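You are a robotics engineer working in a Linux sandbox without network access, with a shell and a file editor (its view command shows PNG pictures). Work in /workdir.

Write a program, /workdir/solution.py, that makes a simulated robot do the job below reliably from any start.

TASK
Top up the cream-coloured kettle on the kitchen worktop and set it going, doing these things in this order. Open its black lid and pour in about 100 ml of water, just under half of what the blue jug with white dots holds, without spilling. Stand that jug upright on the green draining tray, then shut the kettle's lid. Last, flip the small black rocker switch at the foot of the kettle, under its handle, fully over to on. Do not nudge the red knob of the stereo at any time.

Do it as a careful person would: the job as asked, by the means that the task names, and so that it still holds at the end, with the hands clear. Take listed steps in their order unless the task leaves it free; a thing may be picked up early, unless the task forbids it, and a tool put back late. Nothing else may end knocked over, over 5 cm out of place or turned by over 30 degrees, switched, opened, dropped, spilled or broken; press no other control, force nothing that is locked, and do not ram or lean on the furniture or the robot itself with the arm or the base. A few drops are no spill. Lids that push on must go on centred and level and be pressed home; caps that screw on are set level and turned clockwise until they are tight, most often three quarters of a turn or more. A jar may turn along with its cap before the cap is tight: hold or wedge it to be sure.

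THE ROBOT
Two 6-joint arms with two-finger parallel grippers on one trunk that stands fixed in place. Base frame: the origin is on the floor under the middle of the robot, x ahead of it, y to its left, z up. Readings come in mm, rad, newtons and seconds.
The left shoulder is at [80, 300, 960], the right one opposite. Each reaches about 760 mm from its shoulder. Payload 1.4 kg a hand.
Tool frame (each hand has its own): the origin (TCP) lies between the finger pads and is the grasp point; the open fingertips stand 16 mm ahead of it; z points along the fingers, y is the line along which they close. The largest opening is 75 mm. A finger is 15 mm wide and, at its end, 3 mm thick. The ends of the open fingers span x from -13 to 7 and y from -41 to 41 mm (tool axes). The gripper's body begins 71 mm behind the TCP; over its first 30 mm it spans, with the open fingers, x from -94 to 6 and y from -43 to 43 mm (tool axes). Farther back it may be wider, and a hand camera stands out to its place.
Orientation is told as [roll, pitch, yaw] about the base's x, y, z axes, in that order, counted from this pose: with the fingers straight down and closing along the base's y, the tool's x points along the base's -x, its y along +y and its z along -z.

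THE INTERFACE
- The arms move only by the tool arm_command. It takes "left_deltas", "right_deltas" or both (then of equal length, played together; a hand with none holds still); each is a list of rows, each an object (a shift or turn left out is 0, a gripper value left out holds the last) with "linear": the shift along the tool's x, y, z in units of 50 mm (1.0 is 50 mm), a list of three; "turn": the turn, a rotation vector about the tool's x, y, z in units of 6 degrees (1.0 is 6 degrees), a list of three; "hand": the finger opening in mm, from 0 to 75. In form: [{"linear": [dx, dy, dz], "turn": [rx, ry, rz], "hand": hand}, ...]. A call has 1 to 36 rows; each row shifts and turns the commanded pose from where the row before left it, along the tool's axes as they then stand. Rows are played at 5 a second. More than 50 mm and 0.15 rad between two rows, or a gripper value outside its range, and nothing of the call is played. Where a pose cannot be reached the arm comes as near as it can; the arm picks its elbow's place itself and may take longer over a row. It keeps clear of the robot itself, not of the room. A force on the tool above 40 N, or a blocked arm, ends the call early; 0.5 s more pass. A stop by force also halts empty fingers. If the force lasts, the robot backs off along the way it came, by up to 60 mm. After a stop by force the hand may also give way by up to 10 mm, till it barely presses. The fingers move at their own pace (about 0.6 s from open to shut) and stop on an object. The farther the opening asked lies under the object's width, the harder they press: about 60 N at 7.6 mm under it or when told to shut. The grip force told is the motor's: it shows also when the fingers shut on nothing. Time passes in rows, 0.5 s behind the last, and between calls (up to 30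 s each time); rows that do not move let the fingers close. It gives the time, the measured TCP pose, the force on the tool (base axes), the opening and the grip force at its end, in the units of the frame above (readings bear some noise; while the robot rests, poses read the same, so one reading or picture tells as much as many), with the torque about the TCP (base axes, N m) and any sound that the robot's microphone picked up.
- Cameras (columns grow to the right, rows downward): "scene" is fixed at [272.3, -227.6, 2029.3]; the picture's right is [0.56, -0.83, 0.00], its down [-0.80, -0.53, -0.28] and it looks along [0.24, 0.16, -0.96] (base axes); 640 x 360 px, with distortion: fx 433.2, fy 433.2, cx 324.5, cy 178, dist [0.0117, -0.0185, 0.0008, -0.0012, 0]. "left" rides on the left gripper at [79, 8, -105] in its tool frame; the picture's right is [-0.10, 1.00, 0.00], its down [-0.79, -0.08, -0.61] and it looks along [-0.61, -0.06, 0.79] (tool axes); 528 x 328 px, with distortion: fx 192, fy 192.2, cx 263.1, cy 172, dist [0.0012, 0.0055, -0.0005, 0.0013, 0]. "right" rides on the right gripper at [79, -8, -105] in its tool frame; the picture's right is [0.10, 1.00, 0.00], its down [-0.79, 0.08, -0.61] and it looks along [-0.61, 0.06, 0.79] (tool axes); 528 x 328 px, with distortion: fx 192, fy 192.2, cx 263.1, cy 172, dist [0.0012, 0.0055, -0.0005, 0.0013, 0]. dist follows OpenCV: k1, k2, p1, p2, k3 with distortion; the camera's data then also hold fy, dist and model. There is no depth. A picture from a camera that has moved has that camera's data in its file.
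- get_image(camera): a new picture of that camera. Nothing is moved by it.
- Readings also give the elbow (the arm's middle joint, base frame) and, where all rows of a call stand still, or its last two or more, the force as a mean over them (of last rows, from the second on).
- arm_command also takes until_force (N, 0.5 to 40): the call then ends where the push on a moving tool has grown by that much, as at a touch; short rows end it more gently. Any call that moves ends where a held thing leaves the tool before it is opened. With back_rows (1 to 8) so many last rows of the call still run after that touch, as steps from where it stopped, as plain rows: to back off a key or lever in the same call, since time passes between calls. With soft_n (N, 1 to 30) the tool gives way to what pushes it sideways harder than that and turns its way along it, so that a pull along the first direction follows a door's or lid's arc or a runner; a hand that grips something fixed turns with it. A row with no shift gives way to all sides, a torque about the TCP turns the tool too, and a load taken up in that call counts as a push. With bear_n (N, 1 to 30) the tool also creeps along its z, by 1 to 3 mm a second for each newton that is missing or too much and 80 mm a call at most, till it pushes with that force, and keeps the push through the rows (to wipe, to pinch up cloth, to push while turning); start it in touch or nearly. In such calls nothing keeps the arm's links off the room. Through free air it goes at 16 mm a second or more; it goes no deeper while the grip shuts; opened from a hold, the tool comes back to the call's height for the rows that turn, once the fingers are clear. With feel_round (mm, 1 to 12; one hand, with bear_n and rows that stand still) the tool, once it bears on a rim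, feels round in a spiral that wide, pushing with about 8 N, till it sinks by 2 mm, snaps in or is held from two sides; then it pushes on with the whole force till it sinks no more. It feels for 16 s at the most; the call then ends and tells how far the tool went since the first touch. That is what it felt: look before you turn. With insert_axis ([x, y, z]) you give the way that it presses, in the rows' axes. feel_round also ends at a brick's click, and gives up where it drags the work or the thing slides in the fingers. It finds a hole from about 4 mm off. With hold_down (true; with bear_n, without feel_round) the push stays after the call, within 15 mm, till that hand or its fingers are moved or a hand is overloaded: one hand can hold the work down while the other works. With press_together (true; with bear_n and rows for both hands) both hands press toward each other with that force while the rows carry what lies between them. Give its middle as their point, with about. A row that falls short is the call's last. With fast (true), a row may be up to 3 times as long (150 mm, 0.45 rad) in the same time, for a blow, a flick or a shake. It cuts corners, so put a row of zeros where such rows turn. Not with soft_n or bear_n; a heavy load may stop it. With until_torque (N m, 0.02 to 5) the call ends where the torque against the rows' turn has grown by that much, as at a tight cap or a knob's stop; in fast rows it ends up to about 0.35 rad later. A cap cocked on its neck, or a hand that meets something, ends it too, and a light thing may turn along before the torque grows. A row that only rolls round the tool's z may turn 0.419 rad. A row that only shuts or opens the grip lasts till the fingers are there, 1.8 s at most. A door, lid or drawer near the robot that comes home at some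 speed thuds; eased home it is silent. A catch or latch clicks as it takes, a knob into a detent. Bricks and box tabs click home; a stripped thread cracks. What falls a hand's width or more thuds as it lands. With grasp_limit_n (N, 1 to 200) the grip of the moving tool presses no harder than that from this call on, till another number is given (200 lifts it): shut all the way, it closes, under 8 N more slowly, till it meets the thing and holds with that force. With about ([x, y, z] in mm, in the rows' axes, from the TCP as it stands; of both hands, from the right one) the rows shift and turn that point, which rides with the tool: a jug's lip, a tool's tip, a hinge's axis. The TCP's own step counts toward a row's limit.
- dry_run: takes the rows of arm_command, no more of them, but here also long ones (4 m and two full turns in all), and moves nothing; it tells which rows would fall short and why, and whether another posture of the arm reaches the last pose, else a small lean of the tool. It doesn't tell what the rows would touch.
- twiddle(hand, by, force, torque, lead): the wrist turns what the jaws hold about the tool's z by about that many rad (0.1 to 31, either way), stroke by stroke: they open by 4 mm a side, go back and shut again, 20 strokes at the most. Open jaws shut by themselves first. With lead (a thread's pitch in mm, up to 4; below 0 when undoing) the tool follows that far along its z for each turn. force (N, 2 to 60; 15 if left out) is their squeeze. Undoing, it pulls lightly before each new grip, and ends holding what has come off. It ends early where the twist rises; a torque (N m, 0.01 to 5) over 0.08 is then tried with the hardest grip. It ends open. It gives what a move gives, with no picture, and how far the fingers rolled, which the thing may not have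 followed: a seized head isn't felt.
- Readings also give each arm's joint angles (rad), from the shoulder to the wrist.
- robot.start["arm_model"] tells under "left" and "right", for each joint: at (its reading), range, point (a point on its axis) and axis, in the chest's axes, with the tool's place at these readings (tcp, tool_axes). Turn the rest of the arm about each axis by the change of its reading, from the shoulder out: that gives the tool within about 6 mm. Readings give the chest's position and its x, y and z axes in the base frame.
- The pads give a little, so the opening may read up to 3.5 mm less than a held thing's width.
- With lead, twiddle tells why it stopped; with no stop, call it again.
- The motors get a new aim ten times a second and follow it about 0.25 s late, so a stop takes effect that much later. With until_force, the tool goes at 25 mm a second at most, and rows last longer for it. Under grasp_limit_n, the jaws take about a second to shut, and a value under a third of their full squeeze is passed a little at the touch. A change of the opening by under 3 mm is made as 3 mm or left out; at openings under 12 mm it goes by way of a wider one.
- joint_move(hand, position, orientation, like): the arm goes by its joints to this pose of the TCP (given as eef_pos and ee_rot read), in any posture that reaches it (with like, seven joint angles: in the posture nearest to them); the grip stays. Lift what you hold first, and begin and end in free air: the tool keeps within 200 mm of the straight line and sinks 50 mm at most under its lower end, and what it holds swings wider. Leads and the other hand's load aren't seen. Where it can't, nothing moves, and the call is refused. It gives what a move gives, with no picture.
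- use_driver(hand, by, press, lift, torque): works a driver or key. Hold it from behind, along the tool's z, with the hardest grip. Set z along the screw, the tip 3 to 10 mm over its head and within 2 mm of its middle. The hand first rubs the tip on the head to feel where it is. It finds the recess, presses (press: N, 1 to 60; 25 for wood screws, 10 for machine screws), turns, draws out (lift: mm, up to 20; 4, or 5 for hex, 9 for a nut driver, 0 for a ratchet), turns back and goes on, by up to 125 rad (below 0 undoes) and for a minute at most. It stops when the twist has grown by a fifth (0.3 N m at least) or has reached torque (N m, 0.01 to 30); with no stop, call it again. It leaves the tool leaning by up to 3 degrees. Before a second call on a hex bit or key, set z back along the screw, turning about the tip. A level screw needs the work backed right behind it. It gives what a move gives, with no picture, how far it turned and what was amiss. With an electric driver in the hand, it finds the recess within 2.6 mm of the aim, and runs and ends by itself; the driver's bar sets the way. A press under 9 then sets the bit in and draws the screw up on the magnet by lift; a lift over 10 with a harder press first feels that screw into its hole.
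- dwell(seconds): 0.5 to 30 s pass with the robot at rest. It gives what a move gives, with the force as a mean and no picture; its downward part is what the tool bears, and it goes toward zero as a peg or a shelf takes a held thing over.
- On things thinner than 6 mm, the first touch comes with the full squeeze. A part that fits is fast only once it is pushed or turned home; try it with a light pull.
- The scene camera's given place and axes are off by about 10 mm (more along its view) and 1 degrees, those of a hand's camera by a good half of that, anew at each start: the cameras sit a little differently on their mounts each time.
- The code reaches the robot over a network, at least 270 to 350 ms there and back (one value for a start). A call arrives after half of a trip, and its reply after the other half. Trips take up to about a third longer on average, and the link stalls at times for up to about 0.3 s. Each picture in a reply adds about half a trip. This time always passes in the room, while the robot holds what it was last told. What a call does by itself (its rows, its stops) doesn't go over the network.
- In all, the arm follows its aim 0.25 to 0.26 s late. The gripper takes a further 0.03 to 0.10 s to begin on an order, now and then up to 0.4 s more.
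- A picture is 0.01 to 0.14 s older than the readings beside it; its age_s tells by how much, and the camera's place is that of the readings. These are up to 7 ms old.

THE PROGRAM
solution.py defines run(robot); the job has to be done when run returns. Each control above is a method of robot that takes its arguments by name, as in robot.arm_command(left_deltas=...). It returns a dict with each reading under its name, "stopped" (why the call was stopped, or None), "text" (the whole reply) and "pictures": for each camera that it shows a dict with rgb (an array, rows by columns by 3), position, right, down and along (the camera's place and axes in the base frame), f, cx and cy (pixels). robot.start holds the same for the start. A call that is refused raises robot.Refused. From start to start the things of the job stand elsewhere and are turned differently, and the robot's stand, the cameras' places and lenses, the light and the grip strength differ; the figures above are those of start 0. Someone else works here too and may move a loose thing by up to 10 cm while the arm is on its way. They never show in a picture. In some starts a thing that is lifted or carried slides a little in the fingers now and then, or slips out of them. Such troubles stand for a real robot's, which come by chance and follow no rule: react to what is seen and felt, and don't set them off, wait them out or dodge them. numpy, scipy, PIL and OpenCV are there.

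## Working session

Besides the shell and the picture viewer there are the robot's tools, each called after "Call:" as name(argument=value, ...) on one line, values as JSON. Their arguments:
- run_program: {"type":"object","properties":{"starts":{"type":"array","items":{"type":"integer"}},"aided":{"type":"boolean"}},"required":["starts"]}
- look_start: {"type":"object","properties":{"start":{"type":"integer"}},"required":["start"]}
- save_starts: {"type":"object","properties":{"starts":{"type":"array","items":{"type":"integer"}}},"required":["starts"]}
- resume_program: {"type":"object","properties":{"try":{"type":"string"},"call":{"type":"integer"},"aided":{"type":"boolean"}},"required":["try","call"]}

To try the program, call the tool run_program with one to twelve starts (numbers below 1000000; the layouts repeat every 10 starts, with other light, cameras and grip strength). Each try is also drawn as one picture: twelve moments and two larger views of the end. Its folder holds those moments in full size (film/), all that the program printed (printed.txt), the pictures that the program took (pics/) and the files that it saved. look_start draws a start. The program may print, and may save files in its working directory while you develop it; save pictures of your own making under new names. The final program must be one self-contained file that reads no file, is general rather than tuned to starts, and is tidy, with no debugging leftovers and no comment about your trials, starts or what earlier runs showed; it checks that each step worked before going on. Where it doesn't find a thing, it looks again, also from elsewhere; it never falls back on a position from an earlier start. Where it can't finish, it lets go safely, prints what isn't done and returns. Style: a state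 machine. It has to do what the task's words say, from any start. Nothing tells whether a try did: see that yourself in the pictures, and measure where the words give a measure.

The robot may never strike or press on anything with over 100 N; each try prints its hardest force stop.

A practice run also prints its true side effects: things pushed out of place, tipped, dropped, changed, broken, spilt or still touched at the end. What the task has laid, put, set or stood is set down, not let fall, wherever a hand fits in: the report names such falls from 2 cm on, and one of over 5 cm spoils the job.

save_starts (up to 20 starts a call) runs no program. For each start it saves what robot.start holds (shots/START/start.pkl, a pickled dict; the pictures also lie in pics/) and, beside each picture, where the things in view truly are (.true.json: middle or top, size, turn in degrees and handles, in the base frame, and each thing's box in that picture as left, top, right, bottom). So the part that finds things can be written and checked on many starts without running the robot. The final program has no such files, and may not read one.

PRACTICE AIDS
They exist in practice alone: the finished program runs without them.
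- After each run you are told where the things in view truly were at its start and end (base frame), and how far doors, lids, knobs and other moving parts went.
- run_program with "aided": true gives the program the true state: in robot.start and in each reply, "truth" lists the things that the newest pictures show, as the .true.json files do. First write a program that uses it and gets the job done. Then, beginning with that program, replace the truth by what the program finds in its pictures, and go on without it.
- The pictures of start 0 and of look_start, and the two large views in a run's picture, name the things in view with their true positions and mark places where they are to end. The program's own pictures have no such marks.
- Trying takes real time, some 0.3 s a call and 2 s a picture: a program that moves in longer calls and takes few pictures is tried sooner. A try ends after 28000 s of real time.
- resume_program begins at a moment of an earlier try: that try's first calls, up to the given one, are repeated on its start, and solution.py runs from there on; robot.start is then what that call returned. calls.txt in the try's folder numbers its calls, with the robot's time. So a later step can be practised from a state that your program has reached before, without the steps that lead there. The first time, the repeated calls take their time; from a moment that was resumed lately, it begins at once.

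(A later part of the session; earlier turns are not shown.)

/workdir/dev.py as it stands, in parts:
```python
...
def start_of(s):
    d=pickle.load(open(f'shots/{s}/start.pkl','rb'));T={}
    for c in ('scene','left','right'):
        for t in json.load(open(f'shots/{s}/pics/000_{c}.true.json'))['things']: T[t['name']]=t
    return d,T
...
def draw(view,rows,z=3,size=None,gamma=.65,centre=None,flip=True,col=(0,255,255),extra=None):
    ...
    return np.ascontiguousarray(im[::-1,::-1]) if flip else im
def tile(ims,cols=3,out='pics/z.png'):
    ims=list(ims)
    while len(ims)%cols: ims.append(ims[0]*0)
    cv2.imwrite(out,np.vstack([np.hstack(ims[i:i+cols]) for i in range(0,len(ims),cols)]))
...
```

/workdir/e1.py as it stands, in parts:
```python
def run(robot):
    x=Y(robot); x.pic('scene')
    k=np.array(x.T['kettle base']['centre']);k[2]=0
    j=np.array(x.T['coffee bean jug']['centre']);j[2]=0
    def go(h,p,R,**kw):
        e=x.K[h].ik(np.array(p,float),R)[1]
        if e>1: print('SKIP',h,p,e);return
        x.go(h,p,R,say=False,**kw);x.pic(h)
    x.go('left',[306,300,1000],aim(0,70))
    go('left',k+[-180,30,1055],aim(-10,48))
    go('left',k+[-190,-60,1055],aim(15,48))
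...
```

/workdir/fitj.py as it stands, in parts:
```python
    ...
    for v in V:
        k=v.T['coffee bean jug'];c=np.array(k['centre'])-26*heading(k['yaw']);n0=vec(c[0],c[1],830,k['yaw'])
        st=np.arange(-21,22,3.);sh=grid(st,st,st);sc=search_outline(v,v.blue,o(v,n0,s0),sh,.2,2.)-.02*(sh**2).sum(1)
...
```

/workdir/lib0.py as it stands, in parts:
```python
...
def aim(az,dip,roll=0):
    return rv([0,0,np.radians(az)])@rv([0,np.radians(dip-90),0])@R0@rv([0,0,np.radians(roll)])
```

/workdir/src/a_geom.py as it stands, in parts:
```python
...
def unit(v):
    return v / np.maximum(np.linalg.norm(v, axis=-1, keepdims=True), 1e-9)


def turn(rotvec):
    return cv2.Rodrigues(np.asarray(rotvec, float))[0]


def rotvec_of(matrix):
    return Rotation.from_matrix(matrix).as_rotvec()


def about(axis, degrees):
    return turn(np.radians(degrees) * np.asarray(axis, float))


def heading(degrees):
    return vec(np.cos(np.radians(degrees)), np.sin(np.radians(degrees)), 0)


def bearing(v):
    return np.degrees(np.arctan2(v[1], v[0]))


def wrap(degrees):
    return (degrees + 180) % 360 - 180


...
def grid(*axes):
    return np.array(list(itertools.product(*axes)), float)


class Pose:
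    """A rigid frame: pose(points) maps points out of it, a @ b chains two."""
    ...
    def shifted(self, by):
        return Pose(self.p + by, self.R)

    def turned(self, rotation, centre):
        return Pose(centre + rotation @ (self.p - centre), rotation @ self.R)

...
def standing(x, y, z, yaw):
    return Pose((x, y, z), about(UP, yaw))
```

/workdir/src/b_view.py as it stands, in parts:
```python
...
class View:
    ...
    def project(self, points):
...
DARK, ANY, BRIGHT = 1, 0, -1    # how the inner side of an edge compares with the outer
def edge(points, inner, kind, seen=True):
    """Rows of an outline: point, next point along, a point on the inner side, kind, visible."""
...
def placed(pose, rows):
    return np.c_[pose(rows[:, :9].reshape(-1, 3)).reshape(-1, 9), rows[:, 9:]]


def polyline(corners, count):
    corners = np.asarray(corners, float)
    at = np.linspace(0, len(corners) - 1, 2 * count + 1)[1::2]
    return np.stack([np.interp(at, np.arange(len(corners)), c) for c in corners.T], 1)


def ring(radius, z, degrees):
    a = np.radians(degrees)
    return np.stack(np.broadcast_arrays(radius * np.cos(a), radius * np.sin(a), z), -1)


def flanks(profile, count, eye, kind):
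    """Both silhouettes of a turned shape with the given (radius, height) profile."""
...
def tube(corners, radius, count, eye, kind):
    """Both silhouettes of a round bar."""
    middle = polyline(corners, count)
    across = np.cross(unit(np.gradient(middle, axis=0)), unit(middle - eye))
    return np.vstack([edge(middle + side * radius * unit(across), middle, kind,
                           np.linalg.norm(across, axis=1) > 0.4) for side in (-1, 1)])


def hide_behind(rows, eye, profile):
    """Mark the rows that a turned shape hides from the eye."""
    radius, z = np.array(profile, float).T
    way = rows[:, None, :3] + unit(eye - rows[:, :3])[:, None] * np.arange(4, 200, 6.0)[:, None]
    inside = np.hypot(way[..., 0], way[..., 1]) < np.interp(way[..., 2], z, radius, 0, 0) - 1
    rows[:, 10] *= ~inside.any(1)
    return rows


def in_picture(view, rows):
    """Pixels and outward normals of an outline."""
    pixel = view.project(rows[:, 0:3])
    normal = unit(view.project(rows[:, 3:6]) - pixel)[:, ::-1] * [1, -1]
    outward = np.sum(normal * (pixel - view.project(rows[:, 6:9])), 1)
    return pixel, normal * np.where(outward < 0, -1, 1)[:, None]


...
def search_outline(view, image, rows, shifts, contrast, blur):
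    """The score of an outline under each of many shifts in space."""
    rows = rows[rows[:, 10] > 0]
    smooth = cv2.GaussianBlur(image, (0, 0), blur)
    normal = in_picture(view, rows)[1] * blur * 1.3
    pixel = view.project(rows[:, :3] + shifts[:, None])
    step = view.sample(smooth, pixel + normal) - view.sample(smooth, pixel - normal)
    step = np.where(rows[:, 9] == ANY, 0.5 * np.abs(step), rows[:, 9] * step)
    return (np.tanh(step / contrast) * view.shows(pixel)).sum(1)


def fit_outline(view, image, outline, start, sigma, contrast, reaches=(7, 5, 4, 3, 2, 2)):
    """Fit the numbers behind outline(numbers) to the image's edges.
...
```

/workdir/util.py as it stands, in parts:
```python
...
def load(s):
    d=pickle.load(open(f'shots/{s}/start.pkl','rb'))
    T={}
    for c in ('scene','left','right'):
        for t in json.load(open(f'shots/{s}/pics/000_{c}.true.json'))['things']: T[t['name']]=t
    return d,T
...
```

```bash
cd /workdir; cat > src/d_arm.py <<'E'
class Kinematics:
    """One arm's joints, for telling beforehand what it can reach."""

    JOINTS = [0, 1, 3, 4, 5, 6]

    def __init__(self, start, hand):
        model = start["arm_model"][hand]
        chest = Pose(start["chest position"], np.transpose(start["chest axes"]))
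        self.at, self.limits, point, axis = (np.array(model[k], float)[self.JOINTS]
                                             for k in ("at", "range", "point", "axis"))
        self.points, self.axes = chest(point), unit(axis @ chest.R.T)
        self.tool = chest @ Pose(model["tcp"], turn(rotvec_of(np.transpose(model["tool_axes"]))))

    def forward(self, angles):
        link, points, axes = Pose(), [], []
        for point, axis, angle in zip(self.points, self.axes, angles - self.at):
            points.append(link(point))
            axes.append(link.R @ axis)
            link = link @ Pose().turned(turn(axis * angle), point)
        return link @ self.tool, np.array(points), np.array(axes)

    def solve(self, goal, angles=(0, 0.6, 1.4, 0, 1.57, 0)):
        """Joint angles for a pose, or None where it is out of reach."""
        angles = np.array(angles, float)
        for _ in range(40):
            tool, points, axes = self.forward(angles)
            error = np.r_[(goal.p - tool.p) / 200, rotvec_of(goal.R @ tool.R.T)]
            if np.linalg.norm(error) < 2e-3:
                return angles
            jacobian = np.vstack([np.cross(axes, tool.p - points).T / 200, axes.T])
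            step = np.linalg.solve(jacobian.T @ jacobian + 1e-3 * np.eye(6), jacobian.T @ error)
            angles = np.clip(angles + step * min(1, 0.4 / np.abs(step).max()), *self.limits.T)
        return None

    def slack(self, goal):
        """How far in rad the nearest joint stays from its limit, and the elbow from being stretched."""
        angles = self.solve(goal)
        if angles is None:
            return -1.0
        return min((angles - self.limits[:, 0]).min(), (self.limits[:, 1] - angles).min())
E
cat > t5.py <<'E'
from dev import *
d,T=start_of(0);K=Kinematics(d,'right')
print(K.points,K.axes,K.at)
for e in np.arange(0.05,1.2,.15):
    t,P,A=K.forward(vec(0,1,e,0,1.57,0));print(round(e,2),np.linalg.norm(P[3]-P[1]).round(),end='; ')
print()
print(K.tool.inv()(K.points))
E
python3 t5.py
```

```text
[[  60.  -300.1  919.1]
 [  80.  -300.   960. ]
 [ 199.  -299.7 1195.6]
 [ 441.2 -299.  1125. ]
 [ 481.2 -298.9 1051.3]
 [ 442.  -299.2 1015.7]] [[ 0.    0.    1.  ]
 [-0.    1.    0.  ]
 [-0.    1.    0.  ]
 [-0.    1.    0.  ]
 [-1.   -0.   -0.01]
 [ 0.01 -0.01 -1.  ]] [ 0.    0.47  1.63  1.04  1.58 -0.  ]
0.05 514.0; 0.2 516.0; 0.35 515.0; 0.5 512.0; 0.65 505.0; 0.8 496.0; 0.95 484.0; 1.1 469.0; 
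[[ 338.64    2.51  -37.1 ]
 [ 318.35    2.2   -77.85]
 [ 197.7     0.12 -312.6 ]
 [ -44.     -0.46 -240.3 ]
 [ -83.48   -0.17 -166.32]
 [ -44.03    0.04 -131.  ]]
```

```bash
cd /workdir; cat > t6.py <<'E'
from dev import *
d,T=start_of(0);K=Kinematics(d,'right')
def hand_points(w):
    h=w/2;P=[]
    for s in(-1,1):
        for a,b in(((6,h+3,15),(6,h+27,-65)),((-8,h+3,15),(-94,h+27,-55)),((-8,h,15),(-94,h,-55)),((-94,43,-60),(-94,43,-101)),((-94,43,-71),(6,43,-71)),((-94,43,-101),(6,43,-101)),((-94,0,-65),(-94,43,-65))):
            P.append(np.linspace(a,b,6)*[1,s,1])
    for z in(-130,-160,-190,-220,-250): P.append(ring(34,z,np.arange(0,360,45))+[-44,0,0])
    P.append(grid((70,96),(-22,22),(-125,-98)));P.append(np.linspace((0,0,-140),(83,0,-125),5))
    return np.vstack(P)
JP=np.vstack([ring(r,z,np.arange(0,360,30)) for r,z in((30,0),(35,12),(35,35),(34,62),(31,90))])
def seg(P,a,b):
    a,b=vec(*a),vec(*b);t=np.clip((P-a)@(b-a)/((b-a)@(b-a)),0,1);return np.linalg.norm(P-a-t[...,None]*(b-a),axis=-1)
def cyl(P,r,z0,z1):
    a=np.hypot(P[...,0],P[...,1])-r;b=np.maximum(z0-P[...,2],P[...,2]-z1)
    return np.hypot(np.maximum(a,0),np.maximum(b,0))+np.minimum(np.maximum(a,b),0)
def box(P,lo,hi):
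    q=np.maximum(vec(*lo)-P,P-vec(*hi));return np.linalg.norm(np.maximum(q,0),axis=-1)+np.minimum(q.max(-1),0)
H=[(70,0,191),(104,0,191),(120,0,174),(125,0,79),(113,0,61),(80,0,50)]
def obst(Pw,kp,parts=False):
    P=kp.inv()(Pw)
    lid=Pose().turned(about([0,1,0],82),vec(62,0,215));Q=lid.inv()(P)
    D=dict(body=cyl(P,np.interp(P[...,2],[31,210],[79,61]),0,212),base=cyl(P,90,0,24),spout=seg(P,(-50,0,200),(-75,0,208))-10,handle=np.min([seg(P,a,b) for a,b in zip(H,H[1:])],0)-10.5,
      lid=cyl(Q,61,211,222),knob=cyl(Q-[-13,0,0],13,215,245),
      stereo=box(Pw-kp.p,(128,-95,0),(400,165,335)),knobs=box(Pw-kp.p,(108,-80,0),(400,150,210)),glue=box(Pw-kp.p,(125,40,0),(200,110,400)),top=Pw[...,2]-830+np.maximum(470-Pw[...,0],0)*3,cup=box(Pw,(700,-500,1340),(1100,900,2000)),
      crate=box(Pw-kp.p,(-160,135,0),(100,600,175)))
    if parts: return {k:round(float(v.min())) for k,v in D.items() if v.min()<35}
    return min(v.min() for v in D.values())
def hold(dip,depth=12,z=56): return Pose((75-depth,0,z),aim(180,dip))
if __name__=='__main__':
  kp=standing(610,120,830,-90)
  j=standing(699,-60,830,180)
  for dip in(22,28,34,40):
    for dl in(0,15,25,35,45):
        out=[]
        for dep in(0,12):
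            g=j@hold(dip,0);g=g.turned(about(UP,dl),g.p);g=g.shifted(dep*heading(dl));HP=hand_points(34)
            out.append(obst(np.vstack([g(HP+[0,0,-b]) for b in range(0,80,10)]),kp,True))
        print(dip,dl,out,K.solve(g) is not None and K.solve(g))
E
python3 t6.py
```

```text
22 0 [{'handle': 5, 'top': 4}, {'handle': 5, 'top': 4}] [ 0.5   0.81  1.5  -0.31  2.03  0.2 ]
22 15 [{'handle': 13, 'top': 4}, {'handle': 7, 'top': 4}] [ 0.44  0.78  1.58 -0.4   1.73  0.07]
22 25 [{'handle': 17, 'top': 4}, {'handle': 11, 'top': 4}] [ 0.39  0.77  1.59 -0.41  1.53 -0.02]
22 35 [{'handle': 19, 'top': 4}, {'handle': 13, 'top': 4}] [ 0.35  0.78  1.57 -0.38  1.33 -0.1 ]
22 45 [{'handle': 20, 'top': 4}, {'handle': 14, 'top': 4}] [ 0.31  0.81  1.51 -0.32  1.13 -0.19]
28 0 [{'handle': 5, 'top': 17}, {'handle': 6, 'top': 17}] [ 0.49  0.82  1.39 -0.1   2.    0.25]
28 15 [{'handle': 8, 'top': 17}, {'handle': 7, 'top': 17}] [ 0.43  0.79  1.47 -0.19  1.72  0.08]
28 25 [{'handle': 13, 'top': 17}, {'handle': 6, 'top': 17}] [ 0.39  0.78  1.48 -0.2   1.53 -0.02]
28 35 [{'handle': 16, 'top': 17}, {'handle': 9, 'top': 17}] [ 0.36  0.79  1.45 -0.17  1.35 -0.12]
28 45 [{'handle': 19, 'top': 17}, {'handle': 11, 'top': 17}] [ 0.32  0.82  1.4  -0.11  1.16 -0.23]
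34 0 [{'handle': 6, 'top': 31}, {'handle': 5, 'top': 31}] [0.48 0.86 1.24 0.12 1.96 0.28]
34 15 [{'handle': 7, 'top': 31}, {'handle': 7, 'top': 31}] [0.43 0.82 1.32 0.03 1.71 0.09]
34 25 [{'handle': 6, 'top': 31}, {'handle': 6, 'top': 31}] [ 0.4   0.82  1.33  0.01  1.54 -0.02]
34 35 [{'handle': 10, 'top': 31}, {'handle': 3, 'top': 31}] [ 0.36  0.83  1.31  0.04  1.36 -0.14]
34 45 [{'handle': 15, 'top': 31}, {'handle': 5, 'top': 31}] [ 0.33  0.86  1.25  0.11  1.2  -0.27]
40 0 [{'handle': 6}, {'handle': 5}] [0.47 0.93 1.05 0.35 1.92 0.31]
40 15 [{'handle': 7}, {'handle': 8}] [0.43 0.88 1.14 0.25 1.7  0.11]
40 25 [{'handle': 6}, {'handle': 6}] [ 0.4   0.88  1.15  0.24  1.54 -0.03]
40 35 [{'handle': 3}, {'handle': 2}] [ 0.37  0.89  1.13  0.27  1.39 -0.16]
40 45 [{'handle': 5}, {'handle': -2}] [ 0.34  0.92  1.06  0.34  1.24 -0.3 ]
```

```bash
cd /workdir; cat > t7.py <<'E'
from t6 import *
HP=hand_points(12)
def jug_at(lip,az,psi,th):
    J=standing(0,0,0,az+180);l=ring(31,90,psi);R=about(heading(psi+90),th)
    return J.turned(R,l).shifted(lip-l)
import sys
for kx,ky in((610,70),(610,220),(660,120)):
  kp=standing(kx,ky,830,-90)
  for dip in(26,32):
    G=hold(dip,12,56);body=np.vstack([JP,G(HP)]);res=[]
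    for az in range(-20,81,10):
      for rel in(-110,-90,-70,-50,50,70,90,110):
        psi=az+rel;hs=[];qs=[]
        for th in(30,48,66):
            for h in range(20,170,10):
                lip=kp.p+[0,8,212+h]-15*heading(psi);J=jug_at(lip,az,psi,th)
                if obst(J(body),kp)>=18:break
            q=K.solve(J@G);hs.append(h);qs.append(q)
            if q is None or h>150:break
        else:
            qs=np.array(qs);sl=np.minimum(qs-K.limits[:,0],K.limits[:,1]-qs).min()
            res.append((np.mean(hs),az,rel,hs,round(qs[:,2].min(),2),round(sl,2)))
    res=[r for r in res if r[4]>.45 and r[5]>.12];res.sort()
    print(kx,ky,dip);[print('  ',r[1:]) for r in res[:7]]
E
time python3 t7.py | sed 's/np.float64//g'
```

```text
610 70 26
   (0, -110, [100, 80, 70], (0.63), (0.59))
   (10, -90, [100, 80, 90], (0.63), (0.6))
   (20, -90, [100, 90, 100], (0.85), (0.81))
   (10, -110, [110, 90, 110], (0.87), (0.84))
   (30, -90, [100, 100, 110], (0.93), (0.9))
   (40, -90, [100, 100, 120], (0.92), (0.88))
   (20, -110, [110, 100, 120], (1.04), (1.01))
610 70 32
   (20, -90, [100, 90, 110], (0.5), (0.46))
   (30, -90, [100, 100, 120], (0.6), (0.56))
   (40, -90, [100, 100, 120], (0.52), (0.49))
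   (10, -110, [110, 100, 120], (0.62), (0.59))
   (20, -110, [110, 110, 130], (0.83), (0.8))
   (30, -110, [110, 110, 130], (0.92), (0.88))
   (40, -110, [110, 130, 140], (0.91), (0.88))
610 220 26
610 220 32
660 120 26
660 120 32
real	0m9.472s
user	0m9.637s
sys	0m0.034s
```

```bash
cd /workdir; cat > t7.py <<'E'
from t6 import *
HP=hand_points(12)
def jug_at(lip,az,psi,th):
    J=standing(0,0,0,az+180);l=ring(31,90,psi);R=about(heading(psi+90),th)
    return J.turned(R,l).shifted(lip-l)
import sys
def search(K,kx,ky,dip,azs,rels,ths=(32,48,64),top=4,gz=56):
    kp=standing(kx,ky,830,-90)
    G=hold(dip,12,gz);body=np.vstack([JP,G(HP)]);res=[]
    for az in azs:
      for rel in rels:
        psi=az+rel;hs=[];qs=[]
        for th in ths:
            for h in range(20,190,10):
                lip=kp.p+[-8,8,212+h]-12*heading(psi);J=jug_at(lip,az,psi,th)
                if obst(J(body),kp)>=15:break
            q=K.solve(J@G);hs.append(h);qs.append(q)
            if q is None or h>170:break
        else:
            qs=np.array(qs);sl=np.minimum(qs-K.limits[:,0],K.limits[:,1]-qs).min()
            res.append((np.mean(hs),az,rel,hs,round(float(qs[:,2].min()),2),round(float(sl),2)))
    res=[r for r in res if r[4]>.4 and r[5]>.1];res.sort()
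    print(kx,ky,dip,[r[1:] for r in res[:top]])
if __name__=='__main__':
  for kx,ky in((610,220),(660,120),(610,120)):
    for dip in(0,10,18,26): search(K,kx,ky,dip,range(0,81,10),(-140,-125,-110,-90,-70,70,90,110,125,140))
  KL=Kinematics(d,'left');print('left')
  for kx,ky in((610,220),(660,120),(610,70)):
    for dip in(26,32): search(KL,kx,ky,dip,range(-60,21,10),(-125,-110,-90,-70,-50,50,70,90,110))
E
time python3 t7.py
```

```text
610 220 0 [(30, -90, [90, 60, 40], 0.8, 0.76), (40, -110, [90, 70, 40], 1.01, 0.66), (30, -110, [100, 80, 50], 0.77, 0.74), (40, -90, [90, 60, 80], 0.98, 0.94)]
610 220 10 [(30, -110, [100, 80, 50], 0.59, 0.55), (40, -90, [90, 80, 90], 0.68, 0.64), (40, -110, [90, 100, 110], 0.86, 0.83), (50, -90, [90, 100, 110], 0.59, 0.56)]
610 220 18 [(40, -110, [90, 110, 120], 0.59, 0.55), (40, -125, [100, 120, 140], 0.61, 0.58), (50, -110, [110, 120, 130], 0.43, 0.4), (50, -125, [130, 150, 160], 0.41, 0.37)]
610 220 26 []
660 120 0 [(20, -70, [90, 60, 40], 0.85, 0.81), (30, -90, [90, 60, 40], 1.19, 0.94), (30, -70, [90, 60, 50], 0.86, 0.83), (40, -110, [90, 70, 40], 1.3, 0.53)]
660 120 10 [(20, -90, [90, 70, 50], 0.81, 0.78), (30, -90, [90, 60, 70], 0.97, 0.94), (30, -110, [100, 80, 50], 1.07, 0.73), (20, -110, [100, 80, 60], 0.91, 0.8)]
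660 120 18 [(20, -125, [100, 80, 60], 0.8, 0.65), (20, -110, [100, 80, 60], 0.71, 0.68), (30, -90, [90, 70, 90], 0.66, 0.62), (10, -125, [100, 80, 90], 0.41, 0.38)]
660 120 26 [(20, -125, [100, 100, 120], 0.5, 0.47), (30, -110, [100, 100, 120], 0.5, 0.47), (20, -140, [100, 100, 130], 0.58, 0.54), (40, -110, [90, 110, 130], 0.64, 0.61)]
610 120 0 [(10, -70, [90, 60, 40], 0.9, 0.81), (20, -70, [90, 60, 40], 1.15, 0.9), (30, -90, [90, 60, 40], 1.43, 0.94), (30, -70, [90, 60, 50], 1.2, 0.98)]
610 120 10 [(10, -70, [90, 60, 40], 0.52, 0.48), (20, -70, [90, 60, 50], 0.87, 0.84), (20, -90, [90, 70, 50], 1.14, 0.91), (30, -90, [90, 60, 70], 1.27, 0.93)]
610 120 18 [(20, -70, [90, 60, 70], 0.42, 0.39), (10, -90, [100, 80, 50], 0.57, 0.54), (20, -90, [90, 70, 70], 0.94, 0.91), (10, -110, [100, 80, 60], 0.87, 0.84)]
610 120 26 [(10, -110, [100, 80, 70], 0.62, 0.59), (20, -90, [90, 70, 90], 0.62, 0.59), (10, -125, [100, 80, 90], 0.79, 0.76), (20, -110, [100, 80, 100], 0.88, 0.85)]
left
610 220 26 [(-20, -50, [90, 70, 40], 0.69, 0.23), (0, -70, [90, 70, 50], 1.24, 0.68), (-60, -90, [100, 70, 50], 0.95, 0.64), (-60, -70, [100, 70, 50], 0.42, 0.3)]
610 220 32 [(-60, -90, [100, 70, 50], 0.85, 0.69), (-50, -90, [100, 70, 50], 1.14, 0.77), (-50, -70, [100, 70, 50], 0.78, 0.51), (-40, -90, [100, 70, 50], 1.32, 0.84)]
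660 120 26 [(-60, -90, [100, 70, 50], 0.61, 0.58), (-50, -90, [100, 70, 50], 0.98, 0.83), (-50, -70, [100, 70, 50], 0.46, 0.42), (-40, -90, [100, 70, 50], 1.16, 0.88)]
660 120 32 [(-50, -90, [100, 70, 50], 0.81, 0.77), (-40, -90, [100, 70, 50], 1.0, 0.89), (-30, -90, [100, 70, 50], 1.1, 0.95), (-60, -110, [100, 70, 60], 0.82, 0.78)]
610 70 26 [(-60, -90, [100, 70, 50], 1.11, 0.81), (-60, -70, [100, 70, 50], 0.74, 0.62), (-50, -90, [100, 70, 50], 1.3, 0.86), (-50, -70, [100, 70, 50], 0.99, 0.78)]
610 70 32 [(-60, -90, [100, 70, 50], 0.98, 0.81), (-60, -70, [100, 70, 50], 0.44, 0.4), (-50, -90, [100, 70, 50], 1.16, 0.87), (-50, -70, [100, 70, 50], 0.78, 0.6)]
real	0m26.373s
user	0m26.487s
sys	0m0.060s
```

```bash
cd /workdir; cat > t8.py <<'E'
from t6 import *
im=np.full((2*420,5*380,3),255,np.uint8)
for s in range(10):
    d,T=start_of(s);k=T['kettle base']['centre'];j=T['coffee bean jug'];t=T['draining tray'];e=530 if s==7 else 480
    kp=standing(k[0],k[1],830,-90);J=standing(*(vec(*j['centre'])-22.5*heading(j['yaw']))[:2],830,j['yaw']);Tp=standing(*t['centre'][:2],830,t['yaw'])
    tr=lambda P:box(Tp.inv()(P),(-130,-200,0),(130,200,25)).min()
    ox,oy=(s%5)*380,(s//5)*420
    f=lambda P:np.stack([ox+(330-P[...,1])*.4,oy+(980-P[...,0])*.6*.6667+60],-1).astype(np.int32)
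    cv2.polylines(im,[f(Tp([(-130,-200,0),(130,-200,0),(130,200,0),(-130,200,0)]))],True,(0,160,0),2)
    cv2.polylines(im,[f(kp(ring(89,0,np.arange(0,360,10))))],True,(0,0,0),1);cv2.polylines(im,[f(kp([(60,0,0),(136,0,0)])),f(kp([(40,-70,0),(62,-108,0)]))],False,(0,0,0),5)
    cv2.polylines(im,[f(J(ring(35,0,np.arange(0,360,10))))],True,(255,0,0),2);cv2.polylines(im,[f(J([(35,0,0),(81,0,0)]))],False,(255,0,0),4)
    cv2.polylines(im,[f(vec((e,330,0),(e,-600,0)))],False,(0,0,255),1);cv2.putText(im,str(s),(ox+5,oy+20),0,.7,0,2)
    best=[]
    for dip in(24,28,32,36):
      for dl in(0,15,25,35,45):
        for z in (52,58,64):
            g=J@hold(dip,0,z);g=g.turned(about(UP,dl),g.p);g=g.shifted(-3*heading(J.yaw+180+dl));HP=hand_points(32)
            P=np.vstack([g(HP+[0,0,-b]) for b in range(0,80,10)]);best.append((round(min(obst(P,kp),tr(P))),dip,dl,z))
    print(s,'jug-tray gap',round(tr(J(JP))),sorted(best)[::-1][:3])
cv2.imwrite('pics/z.png',im)
E
python3 t8.py
```

```text
0 jug-tray gap 64 [(21, 28, 45, 64), (20, 32, 45, 64), (19, 32, 45, 58)]
1 jug-tray gap 85 [(21, 28, 45, 64), (20, 32, 45, 64), (19, 32, 45, 58)]
2 jug-tray gap 89 [(20, 32, 45, 64), (20, 28, 45, 64), (19, 32, 45, 58)]
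3 jug-tray gap 103 [(19, 32, 45, 64), (19, 28, 35, 64), (18, 28, 35, 58)]
4 jug-tray gap 37 [(21, 28, 45, 64), (20, 32, 45, 64), (19, 32, 45, 58)]
5 jug-tray gap 43 [(16, 36, 45, 64), (13, 36, 45, 58), (10, 36, 35, 64)]
6 jug-tray gap 67 [(19, 36, 45, 64), (19, 36, 35, 64), (19, 36, 25, 64)]
7 jug-tray gap 33 [(16, 36, 45, 64), (14, 24, 15, 64), (13, 36, 45, 58)]
8 jug-tray gap 64 [(16, 36, 45, 64), (13, 36, 45, 58), (10, 36, 35, 64)]
9 jug-tray gap 14 [(21, 28, 45, 64), (20, 32, 45, 64), (19, 32, 45, 58)]
```

View /workdir/pics/z.png

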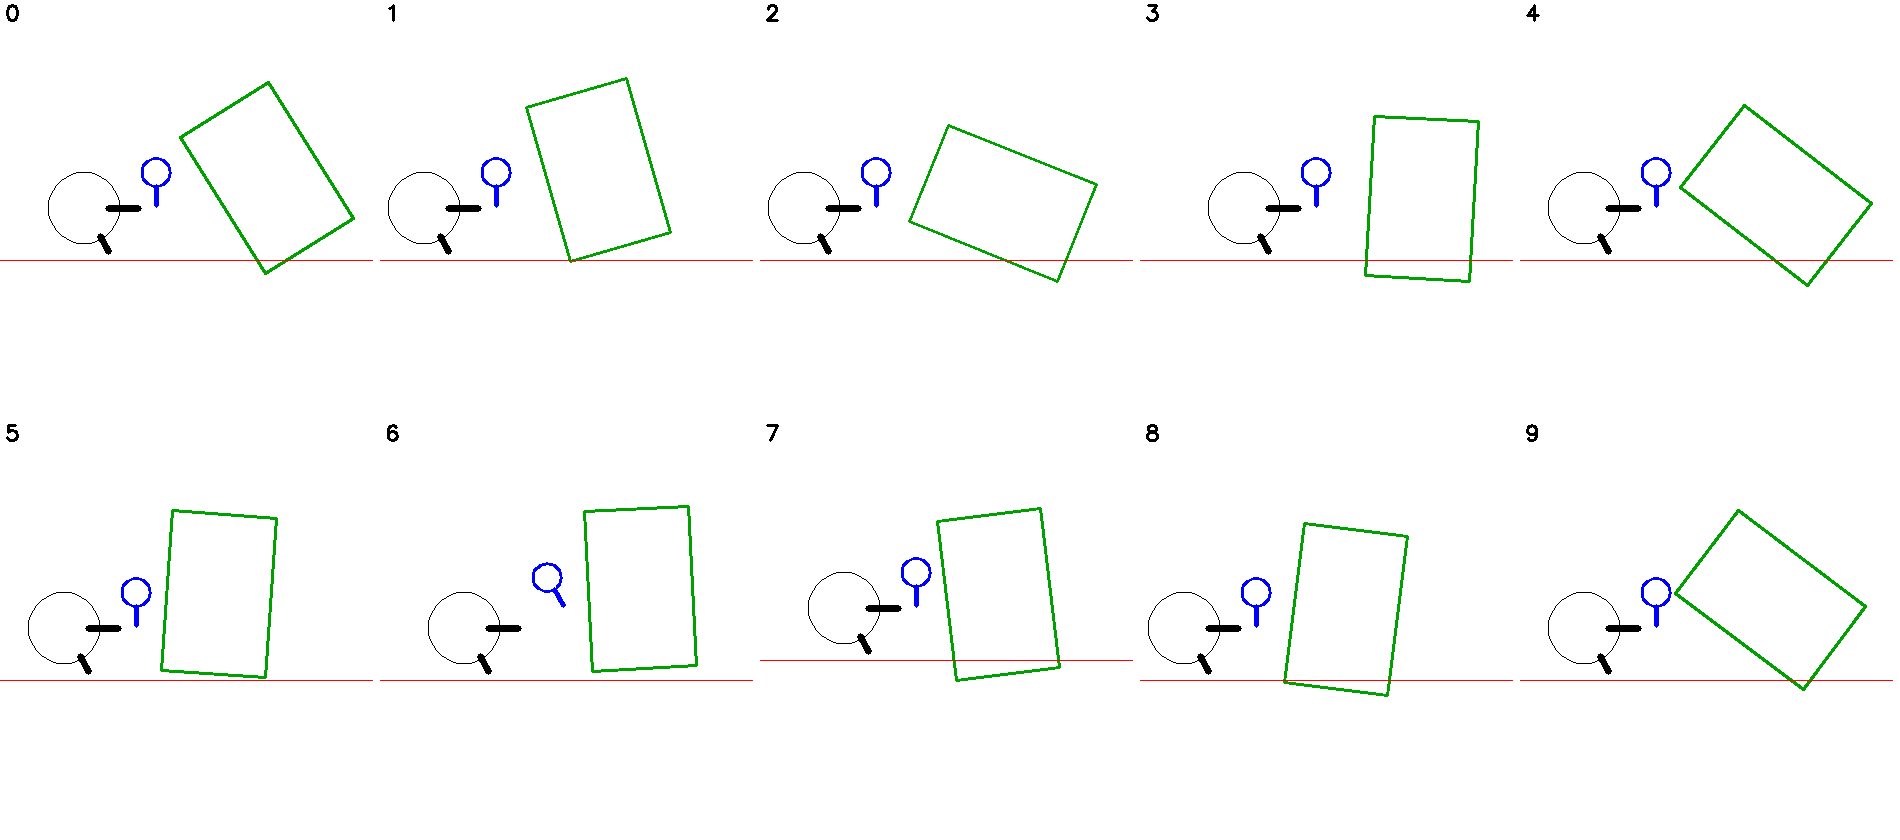

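```bash
cd /workdir; cat > t9.py <<'E'
from dev import *
V=pickle.load(open('/tmp/V.pkl','rb'))
ims=[]
for i in (69,70,71):
    v=V[i];j=v.T['coffee bean jug'];c=vec(*j['centre'])-24*heading(j['yaw'])+[0,0,35];print(j,v.camera.p)
    ims.append(draw(v,np.zeros((1,11)),z=5,size=(100,100),centre=v.project(c)))
for i in (57,58,50):
    v=V[i];ims.append(draw(v,np.zeros((1,11)),z=2,size=(250,250),centre=v.project(vec(610,80,1080))))
tile(ims,3)
E
python3 t9.py
```

```text
{'name': 'coffee bean jug', 'centre': [478.0, -94.0, 875.0], 'size': [120.0, 68.0, 90.0], 'yaw': -140.0, 'tilt': 1, 'foot_top_z': [830.0, 921.0], 'handles': [[438.0, -127.0, 885.0]]} [ 415.8   -48.5  1059.79]
{'name': 'coffee bean jug', 'centre': [478.0, -94.0, 875.0], 'size': [120.0, 68.0, 90.0], 'yaw': -140.0, 'tilt': 1, 'foot_top_z': [830.0, 921.0], 'handles': [[438.0, -127.0, 885.0]]} [ 436.88  -63.97 1046.4 ]
{'name': 'coffee bean jug', 'centre': [478.0, -94.0, 875.0], 'size': [120.0, 68.0, 90.0], 'yaw': -140.0, 'tilt': 1, 'foot_top_z': [830.0, 921.0], 'handles': [[438.0, -127.0, 885.0]]} [ 411.58  -52.41 1028.4 ]
```

View /workdir/pics/z.png

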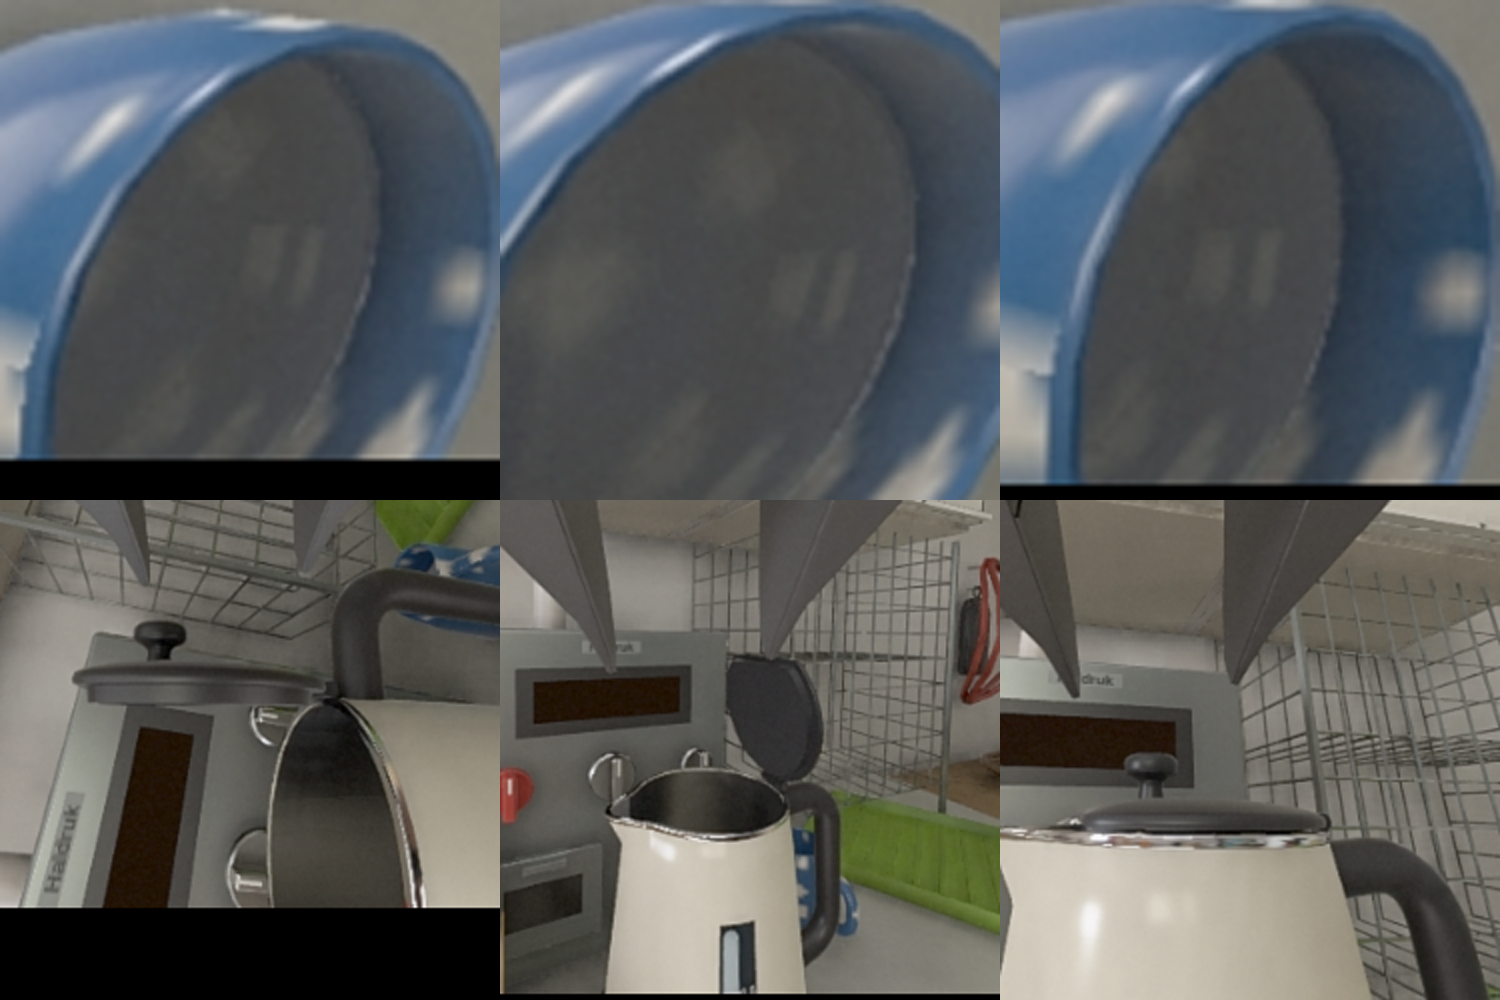

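```bash
cd /workdir; python3 - <<'E'
s=open('src/b_view.py').read()
old=s[s.index("def hide_behind"):s.index("def in_picture")]
new='''def silhouette(points, count, eye, kind):
    """The outline of a convex piece, given by points on it."""
    middle = points.mean(0)
    ahead = unit(middle - eye)
    side = unit(np.cross(ahead, [0.1, 0.2, 1]))
    flat = (points - eye) @ np.c_[side, np.cross(ahead, side)] / ((points - eye) @ ahead)[:, None]
    order = cv2.convexHull(flat.astype(np.float32), returnPoints=False)[:, 0]
    order = np.r_[order, order[0]]
    length = np.r_[0, np.cumsum(np.linalg.norm(np.diff(flat[order], axis=0), axis=1))]
    at = np.linspace(0, length[-1], count, endpoint=False)
    return edge(np.stack([np.interp(at, length, c) for c in points[order].T], 1), middle, kind)


def overlaps(rows, eye, profile, way):
    """Which rows lie behind (way 1) or in front of (way -1) a turned shape."""
    radius, z = np.array(profile, float).T
    ray = rows[:, None, :3] + way * unit(eye - rows[:, :3])[:, None] * np.arange(4, 200, 6.0)[:, None]
    return (np.hypot(ray[..., 0], ray[..., 1]) < np.interp(ray[..., 2], z, radius, 0, 0) - way).any(1)


'''
s=s.replace(old,new)
s=s.replace('''    rows = rows[rows[:, 10] > 0]
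    smooth''','''    rows = rows[rows[:, 10] > 0]
    if not len(rows):
        return np.zeros(len(shifts))
    smooth''')
open('src/b_view.py','w').write(s)
E
cat > src/e_things.py <<'E'
# ------------------------------------------------------------------ the things and how they look

WORKTOP = 830.0

# The kettle's frame: origin on the worktop under its axis, x toward its handle.
KETTLE_BODY = [(78.7, 31), (69.9, 120), (59.1, 208.5)]
KETTLE_HANDLE = np.array([(75, 0, 191), (104, 0, 191.5), (120, 0, 173.5), (125.3, 0, 79), (113, 0, 61), (85, 0, 52)])
KETTLE_RIM = 212.0
HINGE, KNOB, LID_OPEN = vec(62, 0, 215), vec(-13, 0, 238), 82.0
SWITCH, SWITCH_PIVOT, SWITCH_ON = standing(0, 0, 0, -60), vec(72.5, 0, 38), 14.0

# The jug's frame: origin in the middle of its foot, x toward its handle.
JUG_BODY = [(29.5, 0), (34.5, 10), (35, 25), (35, 45), (33.8, 65), (30.8, 90)]
JUG_HANDLE = np.array([(35.5, 0, 78), (49, 0, 77.5), (62.3, 0, 75.8), (72, 0, 68), (75, 0, 57), (75, 0, 45),
                       (71, 0, 35), (61, 0, 28.6), (49, 0, 26), (37, 0, 24)])
JUG_BAR, JUG_LIP, JUG_HEIGHT, JUG_WALL = 75.0, 30.8, 90.0, 3.0


def lid_pose(angle):
    return Pose().turned(about([0, 1, 0], angle), HINGE)


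def switch_pose(angle):
    return SWITCH @ Pose().turned(about([0, 1, 0], angle), SWITCH_PIVOT)


def seen_from(view, pose, outline, *details):
    """A thing's outline in the room, as the view's camera sees it."""
    return placed(pose, outline(pose.inv()(view.camera.p), *details))


def kettle_outline(eye, round_parts_only=False):
    def wall(z):
        return np.interp(z, *np.array(KETTLE_BODY).T[::-1])

    near = bearing(eye) + np.linspace(-65, 65, 22)
    foot, top, base = ring(*KETTLE_BODY[0], near), ring(*KETTLE_BODY[-1], near), ring(88.6, 0, near)
    rows = [flanks([(wall(z), z) for z in (34, 120, 170)], 14, eye, ANY), edge(foot, foot + 5 * UP, BRIGHT),
            edge(top, top - 5 * UP, BRIGHT, np.abs(wrap(near)) < 135), edge(base, base + 5 * UP, DARK)[::2],
            flanks([(88.6, 2), (88, 20)], 3, eye, DARK)]
    if not round_parts_only:
        handle = tube(KETTLE_HANDLE, 10.4, 20, eye, DARK)
        handle[:, 10] *= ~overlaps(handle, eye, KETTLE_BODY, 1)
        gauge = standing(0, 0, 0, -102)([(wall(z) - 0.7, y, z) for y, z in
                                         ((-12, 48.6), (-12, 157.2), (12, 157.2), (12, 48.6), (-12, 48.6))])
        rows += [handle] + [edge(polyline(gauge[i:i + 2], count), gauge[:4].mean(0), DARK,
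                                 abs(wrap(bearing(eye) + 102)) < 55) for i, count in enumerate((10, 4, 10, 4))]
    return np.vstack(rows)


def lid_outline(eye):
    around = np.arange(0, 360, 15)
    dome = np.vstack([ring(r, z, around) for r, z in ((58, 213), (58, 216), (50, 220.5), (30, 224), (5, 225))])
    head = np.vstack([ring(r, z, around) for r, z in ((9, -4.5), (12.5, -1), (12.5, 2), (9, 5))]) + KNOB
    rows = np.vstack([silhouette(dome, 40, eye, DARK), silhouette(head, 20, eye, DARK)])
    rows[:, 10] = rows[:, 2] > 214
    return rows


def switch_outline(eye):
    rows = silhouette(grid((92, 124.6), (-8.6, 8.6), (35.2, 39.8)), 36, eye, DARK)
    rows[:, 10] = rows[:, 0] > 96
    return rows


def jug_outline(eye, round_parts_only=False):
    arc = bearing(eye) + np.linspace(-68, 68, 12)
    rows = [flanks(JUG_BODY, 15, eye, BRIGHT)]
    for (radius, z), far in ((JUG_BODY[0], eye[2] < 0), (JUG_BODY[-1], eye[2] > JUG_HEIGHT)):
        rows.append(edge(ring(radius, z, arc + 180 * far), (0, 0, 45), BRIGHT))
    if not round_parts_only:
        handle = tube(JUG_HANDLE, 6, 27, eye, BRIGHT)
        handle[:, 10] *= ~(overlaps(handle, eye, JUG_BODY, 1) | overlaps(handle, eye, JUG_BODY, -1))
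        rows.append(handle)
    return np.vstack(rows)


def locate(view, image, contrast, outline, around, span, yaw_span):
    """Find an upright thing within span mm and yaw_span degrees of a pose; gives its pose and the fit's share."""
    step = max(2.5, np.linalg.norm(around.p - view.camera.p) / 70)
    tiles = np.ceil(span / 50)
    steps = np.arange(-span / tiles, span / tiles + step, step)
    centres = (2 * np.arange(tiles) + 1 - tiles) * span / tiles
    shifts = grid(steps, steps, np.arange(-1, 1.01, step / 14) * (18 if span > 40 else 12))
    best = (-np.inf, around)
    for centre in grid(centres, centres, [0]):
        pose = around.shifted(centre)
        score = search_outline(view, image, seen_from(view, pose, outline, span > 40), shifts, 2 * contrast, 2.0)
        score -= 4 * ((shifts + centre) ** 2).sum(1) / span ** 2 * (span <= 40)
        if score.max() > best[0]:
            best = (score.max(), pose.shifted(shifts[score.argmax()]))

    def pose_of(n):
        return Pose().turned(turn(np.radians(n[4:])), view.camera.p) @ standing(*n[:4])

    def fit(numbers, yaw_sigma, round_parts_only):
        return fit_outline(view, image, lambda n: seen_from(view, pose_of(n), outline, round_parts_only),
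                           numbers, [8, 8, 8, yaw_sigma, 0.3, 0.3, 0.3], contrast, (6, 4, 3, 2, 2))

    numbers = np.r_[best[1].p, around.yaw, 0, 0, 0]
    if yaw_span > 8:
        numbers = fit(numbers, 0.1, True)[0]
        yaws = np.arange(-yaw_span, yaw_span + 1, 3.0)
        scores = [search_outline(view, image, seen_from(view, pose_of(numbers) @ standing(0, 0, 0, yaw), outline),
                                 np.zeros((1, 3)), 2 * contrast, 1.5)[0] for yaw in yaws]
        numbers[3] += yaws[np.argmax(scores - 2 * (yaws / yaw_span) ** 2)]
    numbers, share, _ = fit(numbers, 3, False)
    return standing(*pose_of(numbers).p, numbers[3]), share


def find_kettle(view, around, span, yaw_span):
    return locate(view, view.light, 0.08, kettle_outline, around, span, yaw_span)


def find_jug(view, around, span, yaw_span):
    return locate(view, view.blue, 0.12, jug_outline, around, span, yaw_span)


def find_angle(view, kettle, pose_at, outline, angles):
    """The angle at which a hinged part of the kettle is seen, and the share of its outline that bears it out."""
    scores = []
    for angle in angles:
        rows = seen_from(view, kettle @ pose_at(angle), outline)
        score = search_outline(view, view.light, rows, grid((-1, 0, 1), (-1, 0, 1), [0]), 0.1, 1.0)
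        scores.append(score.max() / max(rows[:, 10].sum(), 1))
    return angles[np.argmax(scores)], max(scores)
E
cat > t10.py <<'E'
from dev import *
import time
V=pickle.load(open('/tmp/V.pkl','rb'))
t=time.time()
ims=[]
for i,v in enumerate(V):
    if 'kettle' in v.T and v.cam=='left' or i in(9,10,28,29):
        k=v.T['kettle'];c=np.array(k['centre'])-31.3*heading(k['yaw']);c[2]=830
        far=np.linalg.norm(c-v.camera.p)>330
        P,q=find_kettle(v,standing(640,130,835,-90),200,60) if far else find_kettle(v,standing(*(c+[6,-6,0]),-88),20,8)
        la=find_angle(v,P,lid_pose,lid_outline,np.arange(-3,88,1.));sa=find_angle(v,P,switch_pose,switch_outline,np.arange(-4,20,1.))
        print(i,v.cam[0],int(far),(P.p-c).round(1),round(P.yaw-k['yaw'],1),round(q,2),'lid',np.round(la,2),v.T.get('kettle lid',{}).get('now'),'sw',np.round(sa,2))
        if i in(4,50,57,58,7,1): ims.append(draw(v,np.vstack([seen_from(v,P@lid_pose(la[0]),lid_outline),seen_from(v,P@switch_pose(sa[0]),switch_outline)]),z=3,size=(170,170),centre=v.project(P(lid_pose(la[0])(KNOB)) if i!=7 else P(switch_pose(0)(vec(100,0,38))))))
print(time.time()-t)
tile(ims)
E
python3 t10.py
```

```text
0 l 1 [-1.  -2.7  6.8] -0.4 0.93 lid [28.    0.36] -0.0 sw [-2.    0.93]
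1 l 1 [-3.1  1.   4.6] 0.5 0.94 lid [-3.    0.36] -0.0 sw [-2.   0.5]
2 l 0 [1.  0.7 3.4] 0.0 0.85 lid [5.  0.3] -0.0 sw [-1.    0.94]
3 l 1 [ 93.8  21.6 -13.2] -4.4 0.32 lid [58.    0.27] -0.0 sw [17.   -0.01]
4 l 0 [1.8 3.4 9.4] -1.2 0.95 lid [24.    0.29] -0.0 sw [-4.  0.]
5 l 1 [-0.1 -2.1  6.4] -0.1 0.92 lid [5.   0.28] -0.0 sw [0.   0.75]
6 l 0 [-1.3 -1.7  5.2] -0.4 0.95 lid [-3.  0.] -0.0 sw [15.    0.34]
7 l 0 [ 1.9 -1.3  4.8] -0.9 0.94 lid [-2.    0.04] -0.0 sw [18.    0.39]
8 l 0 [ 0.5 -8.9  8.4] 4.0 0.45 lid [75.    0.02] -0.0 sw [6.   0.44]
9 r 1 [-2.8  2.6  8.4] 0.5 0.79 lid [-3.    0.65] -0.0 sw [0.   0.27]
10 r 1 [-0.  -0.3  7.5] 0.3 0.74 lid [-3.    0.13] -0.0 sw [12.    0.36]
19 l 1 [-0.9 -1.5 -0.1] -0.3 0.91 lid [28.    0.33] -0.0 sw [-3.   0.9]
20 l 1 [0.7 2.6 0.2] -0.0 0.9 lid [-3.    0.46] -0.0 sw [0.   0.45]
21 l 1 [ 5.2  3.1 -6.7] 0.1 0.75 lid [-3.    0.42] -0.0 sw [-2.    0.94]
22 l 1 [1.5 2.4 0.3] -0.0 0.95 lid [32.    0.32] -0.0 sw [-4.  0.]
23 l 0 [3.7 3.5 0.8] -0.3 0.96 lid [24.    0.29] -0.0 sw [-4.  0.]
24 l 1 [ 1.9  2.  -0.5] 0.4 0.89 lid [7.   0.29] -0.0 sw [0.   0.68]
25 l 0 [ 2.   0.4 -1.9] -0.5 0.95 lid [-3.  0.] -0.0 sw [16.    0.35]
26 l 0 [ 3.5  2.9 -2.1] -1.0 0.87 lid [-2.    0.07] -0.0 sw [19.    0.38]
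27 l 0 [ 1.7  1.7 -1.2] -0.3 0.76 lid [69.    0.02] -0.0 sw [2.   0.51]
28 r 1 [-0.8  0.5  6.5] 0.3 0.82 lid [-3.    0.63] -0.0 sw [1.   0.27]
29 r 0 [0.9 0.  5.5] -0.0 0.78 lid [-3.    0.71] -0.0 sw [16.    0.33]
45 l 1 [ 0.4 -3.4  6.2] 0.1 0.99 lid [35.    0.21] -0.0 sw [-4.  0.]
46 l 0 [ 0.8 -4.3  7.6] -0.3 0.93 lid [42.    0.24] -0.0 sw [-4.  0.]
47 l 0 [ 4.8 -7.2  0.1] 2.0 0.0 lid [47.    0.32] -0.0 sw [-4.  0.]
48 l 0 [-1.  -4.7  7.1] 0.6 0.74 lid [2.   0.36] -0.0 sw [-4.  0.]
49 l 0 [-0.8 -7.5  5.8] -0.1 0.96 lid [-3.  0.] -0.0 sw [7.   0.21]
50 l 0 [-1.1 -3.1  7.7] -0.1 0.91 lid [29.    0.28] -0.0 sw [-4.  0.]
51 l 0 [-3.8 -3.3  5.1] 1.8 0.54 lid [-3.    0.33] -0.0 sw [-4.  0.]
52 l 0 [-0.4 -3.2  6.2] -0.1 0.57 lid [-3.    0.34] 0.0 sw [-4.  0.]
53 l 0 [ 3.8 -8.5  8.1] 4.3 0.65 lid [15.    0.47] 19.0 sw [-4.  0.]
54 l 0 [-0.2 -1.4  9.8] -0.9 0.65 lid [44.    0.33] 45.4 sw [-4.  0.]
55 l 0 [-2.  -1.9 11.3] -0.8 0.62 lid [62.    0.32] 65.2 sw [-4.  0.]
56 l 1 [230.5 -14.4  14.8] -58.4 0.23 lid [23.    0.32] 80.6 sw [19.    0.09]
57 l 1 [-2.4 -5.4 10.2] -0.4 0.82 lid [79.    0.54] 81.9 sw [-4.  0.]
58 l 1 [ 7.1 -3.6  9.4] 0.4 0.91 lid [78.    0.26] 81.9 sw [-4.  0.]
61 l 0 [-0.8 -8.5  4.3] -0.2 0.78 lid [10.    0.08] 81.9 sw [-2.    0.74]
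63 l 0 [ -3.6 -25.6   5.3] -13.6 0.33 lid [8.   0.13] 81.8 sw [-3.   0.6]
65 l 0 [21.8 -5.2 -1.8] -10.6 0.31 lid [32.    0.14] 81.8 sw [14.    0.18]
67 l 0 [-0.5 -6.5  4.6] -15.1 0.31 lid [15.    0.12] 81.8 sw [-4.    0.15]
69 l 1 [-0.2 -7.7  6.6] -0.3 0.74 lid [79.    0.28] 81.8 sw [0.   0.53]
70 l 1 [-2.3 -9.   6.9] 0.5 0.71 lid [67.    0.18] 81.8 sw [-3.    0.46]
71 l 1 [-10.2 -10.6  13.7] 5.4 0.45 lid [52.    0.15] 81.8 sw [-4.    0.36]
72 l 1 [ 75.  -66.  -11.3] -9.6 0.52 lid [61.    0.28] -0.0 sw [-4.  0.]
73 l 1 [-136.4 -237.5   -5.4] -34.5 0.23 lid [1.   0.36] -0.0 sw [10.  0.]
74 l 1 [ 69.9 -59.4  -9.6] -8.9 0.55 lid [78.    0.27] -0.0 sw [-4.  0.]
75 l 1 [ 70.4 -59.5 -10. ] -8.9 0.55 lid [61.    0.26] -0.0 sw [-4.  0.]
76 l 1 [ 41.1 -35.2  -0.4] -5.0 0.58 lid [69.    0.29] -0.0 sw [-4.  0.]
77 l 1 [ 12.6 -12.6   1.7] -2.1 0.75 lid [0.  0.3] -0.0 sw [-4.  0.]
78 l 1 [ 68.4 -59.1  -9.7] -8.9 0.57 lid [78.   0.3] -0.0 sw [-4.  0.]
31.936928272247314
```

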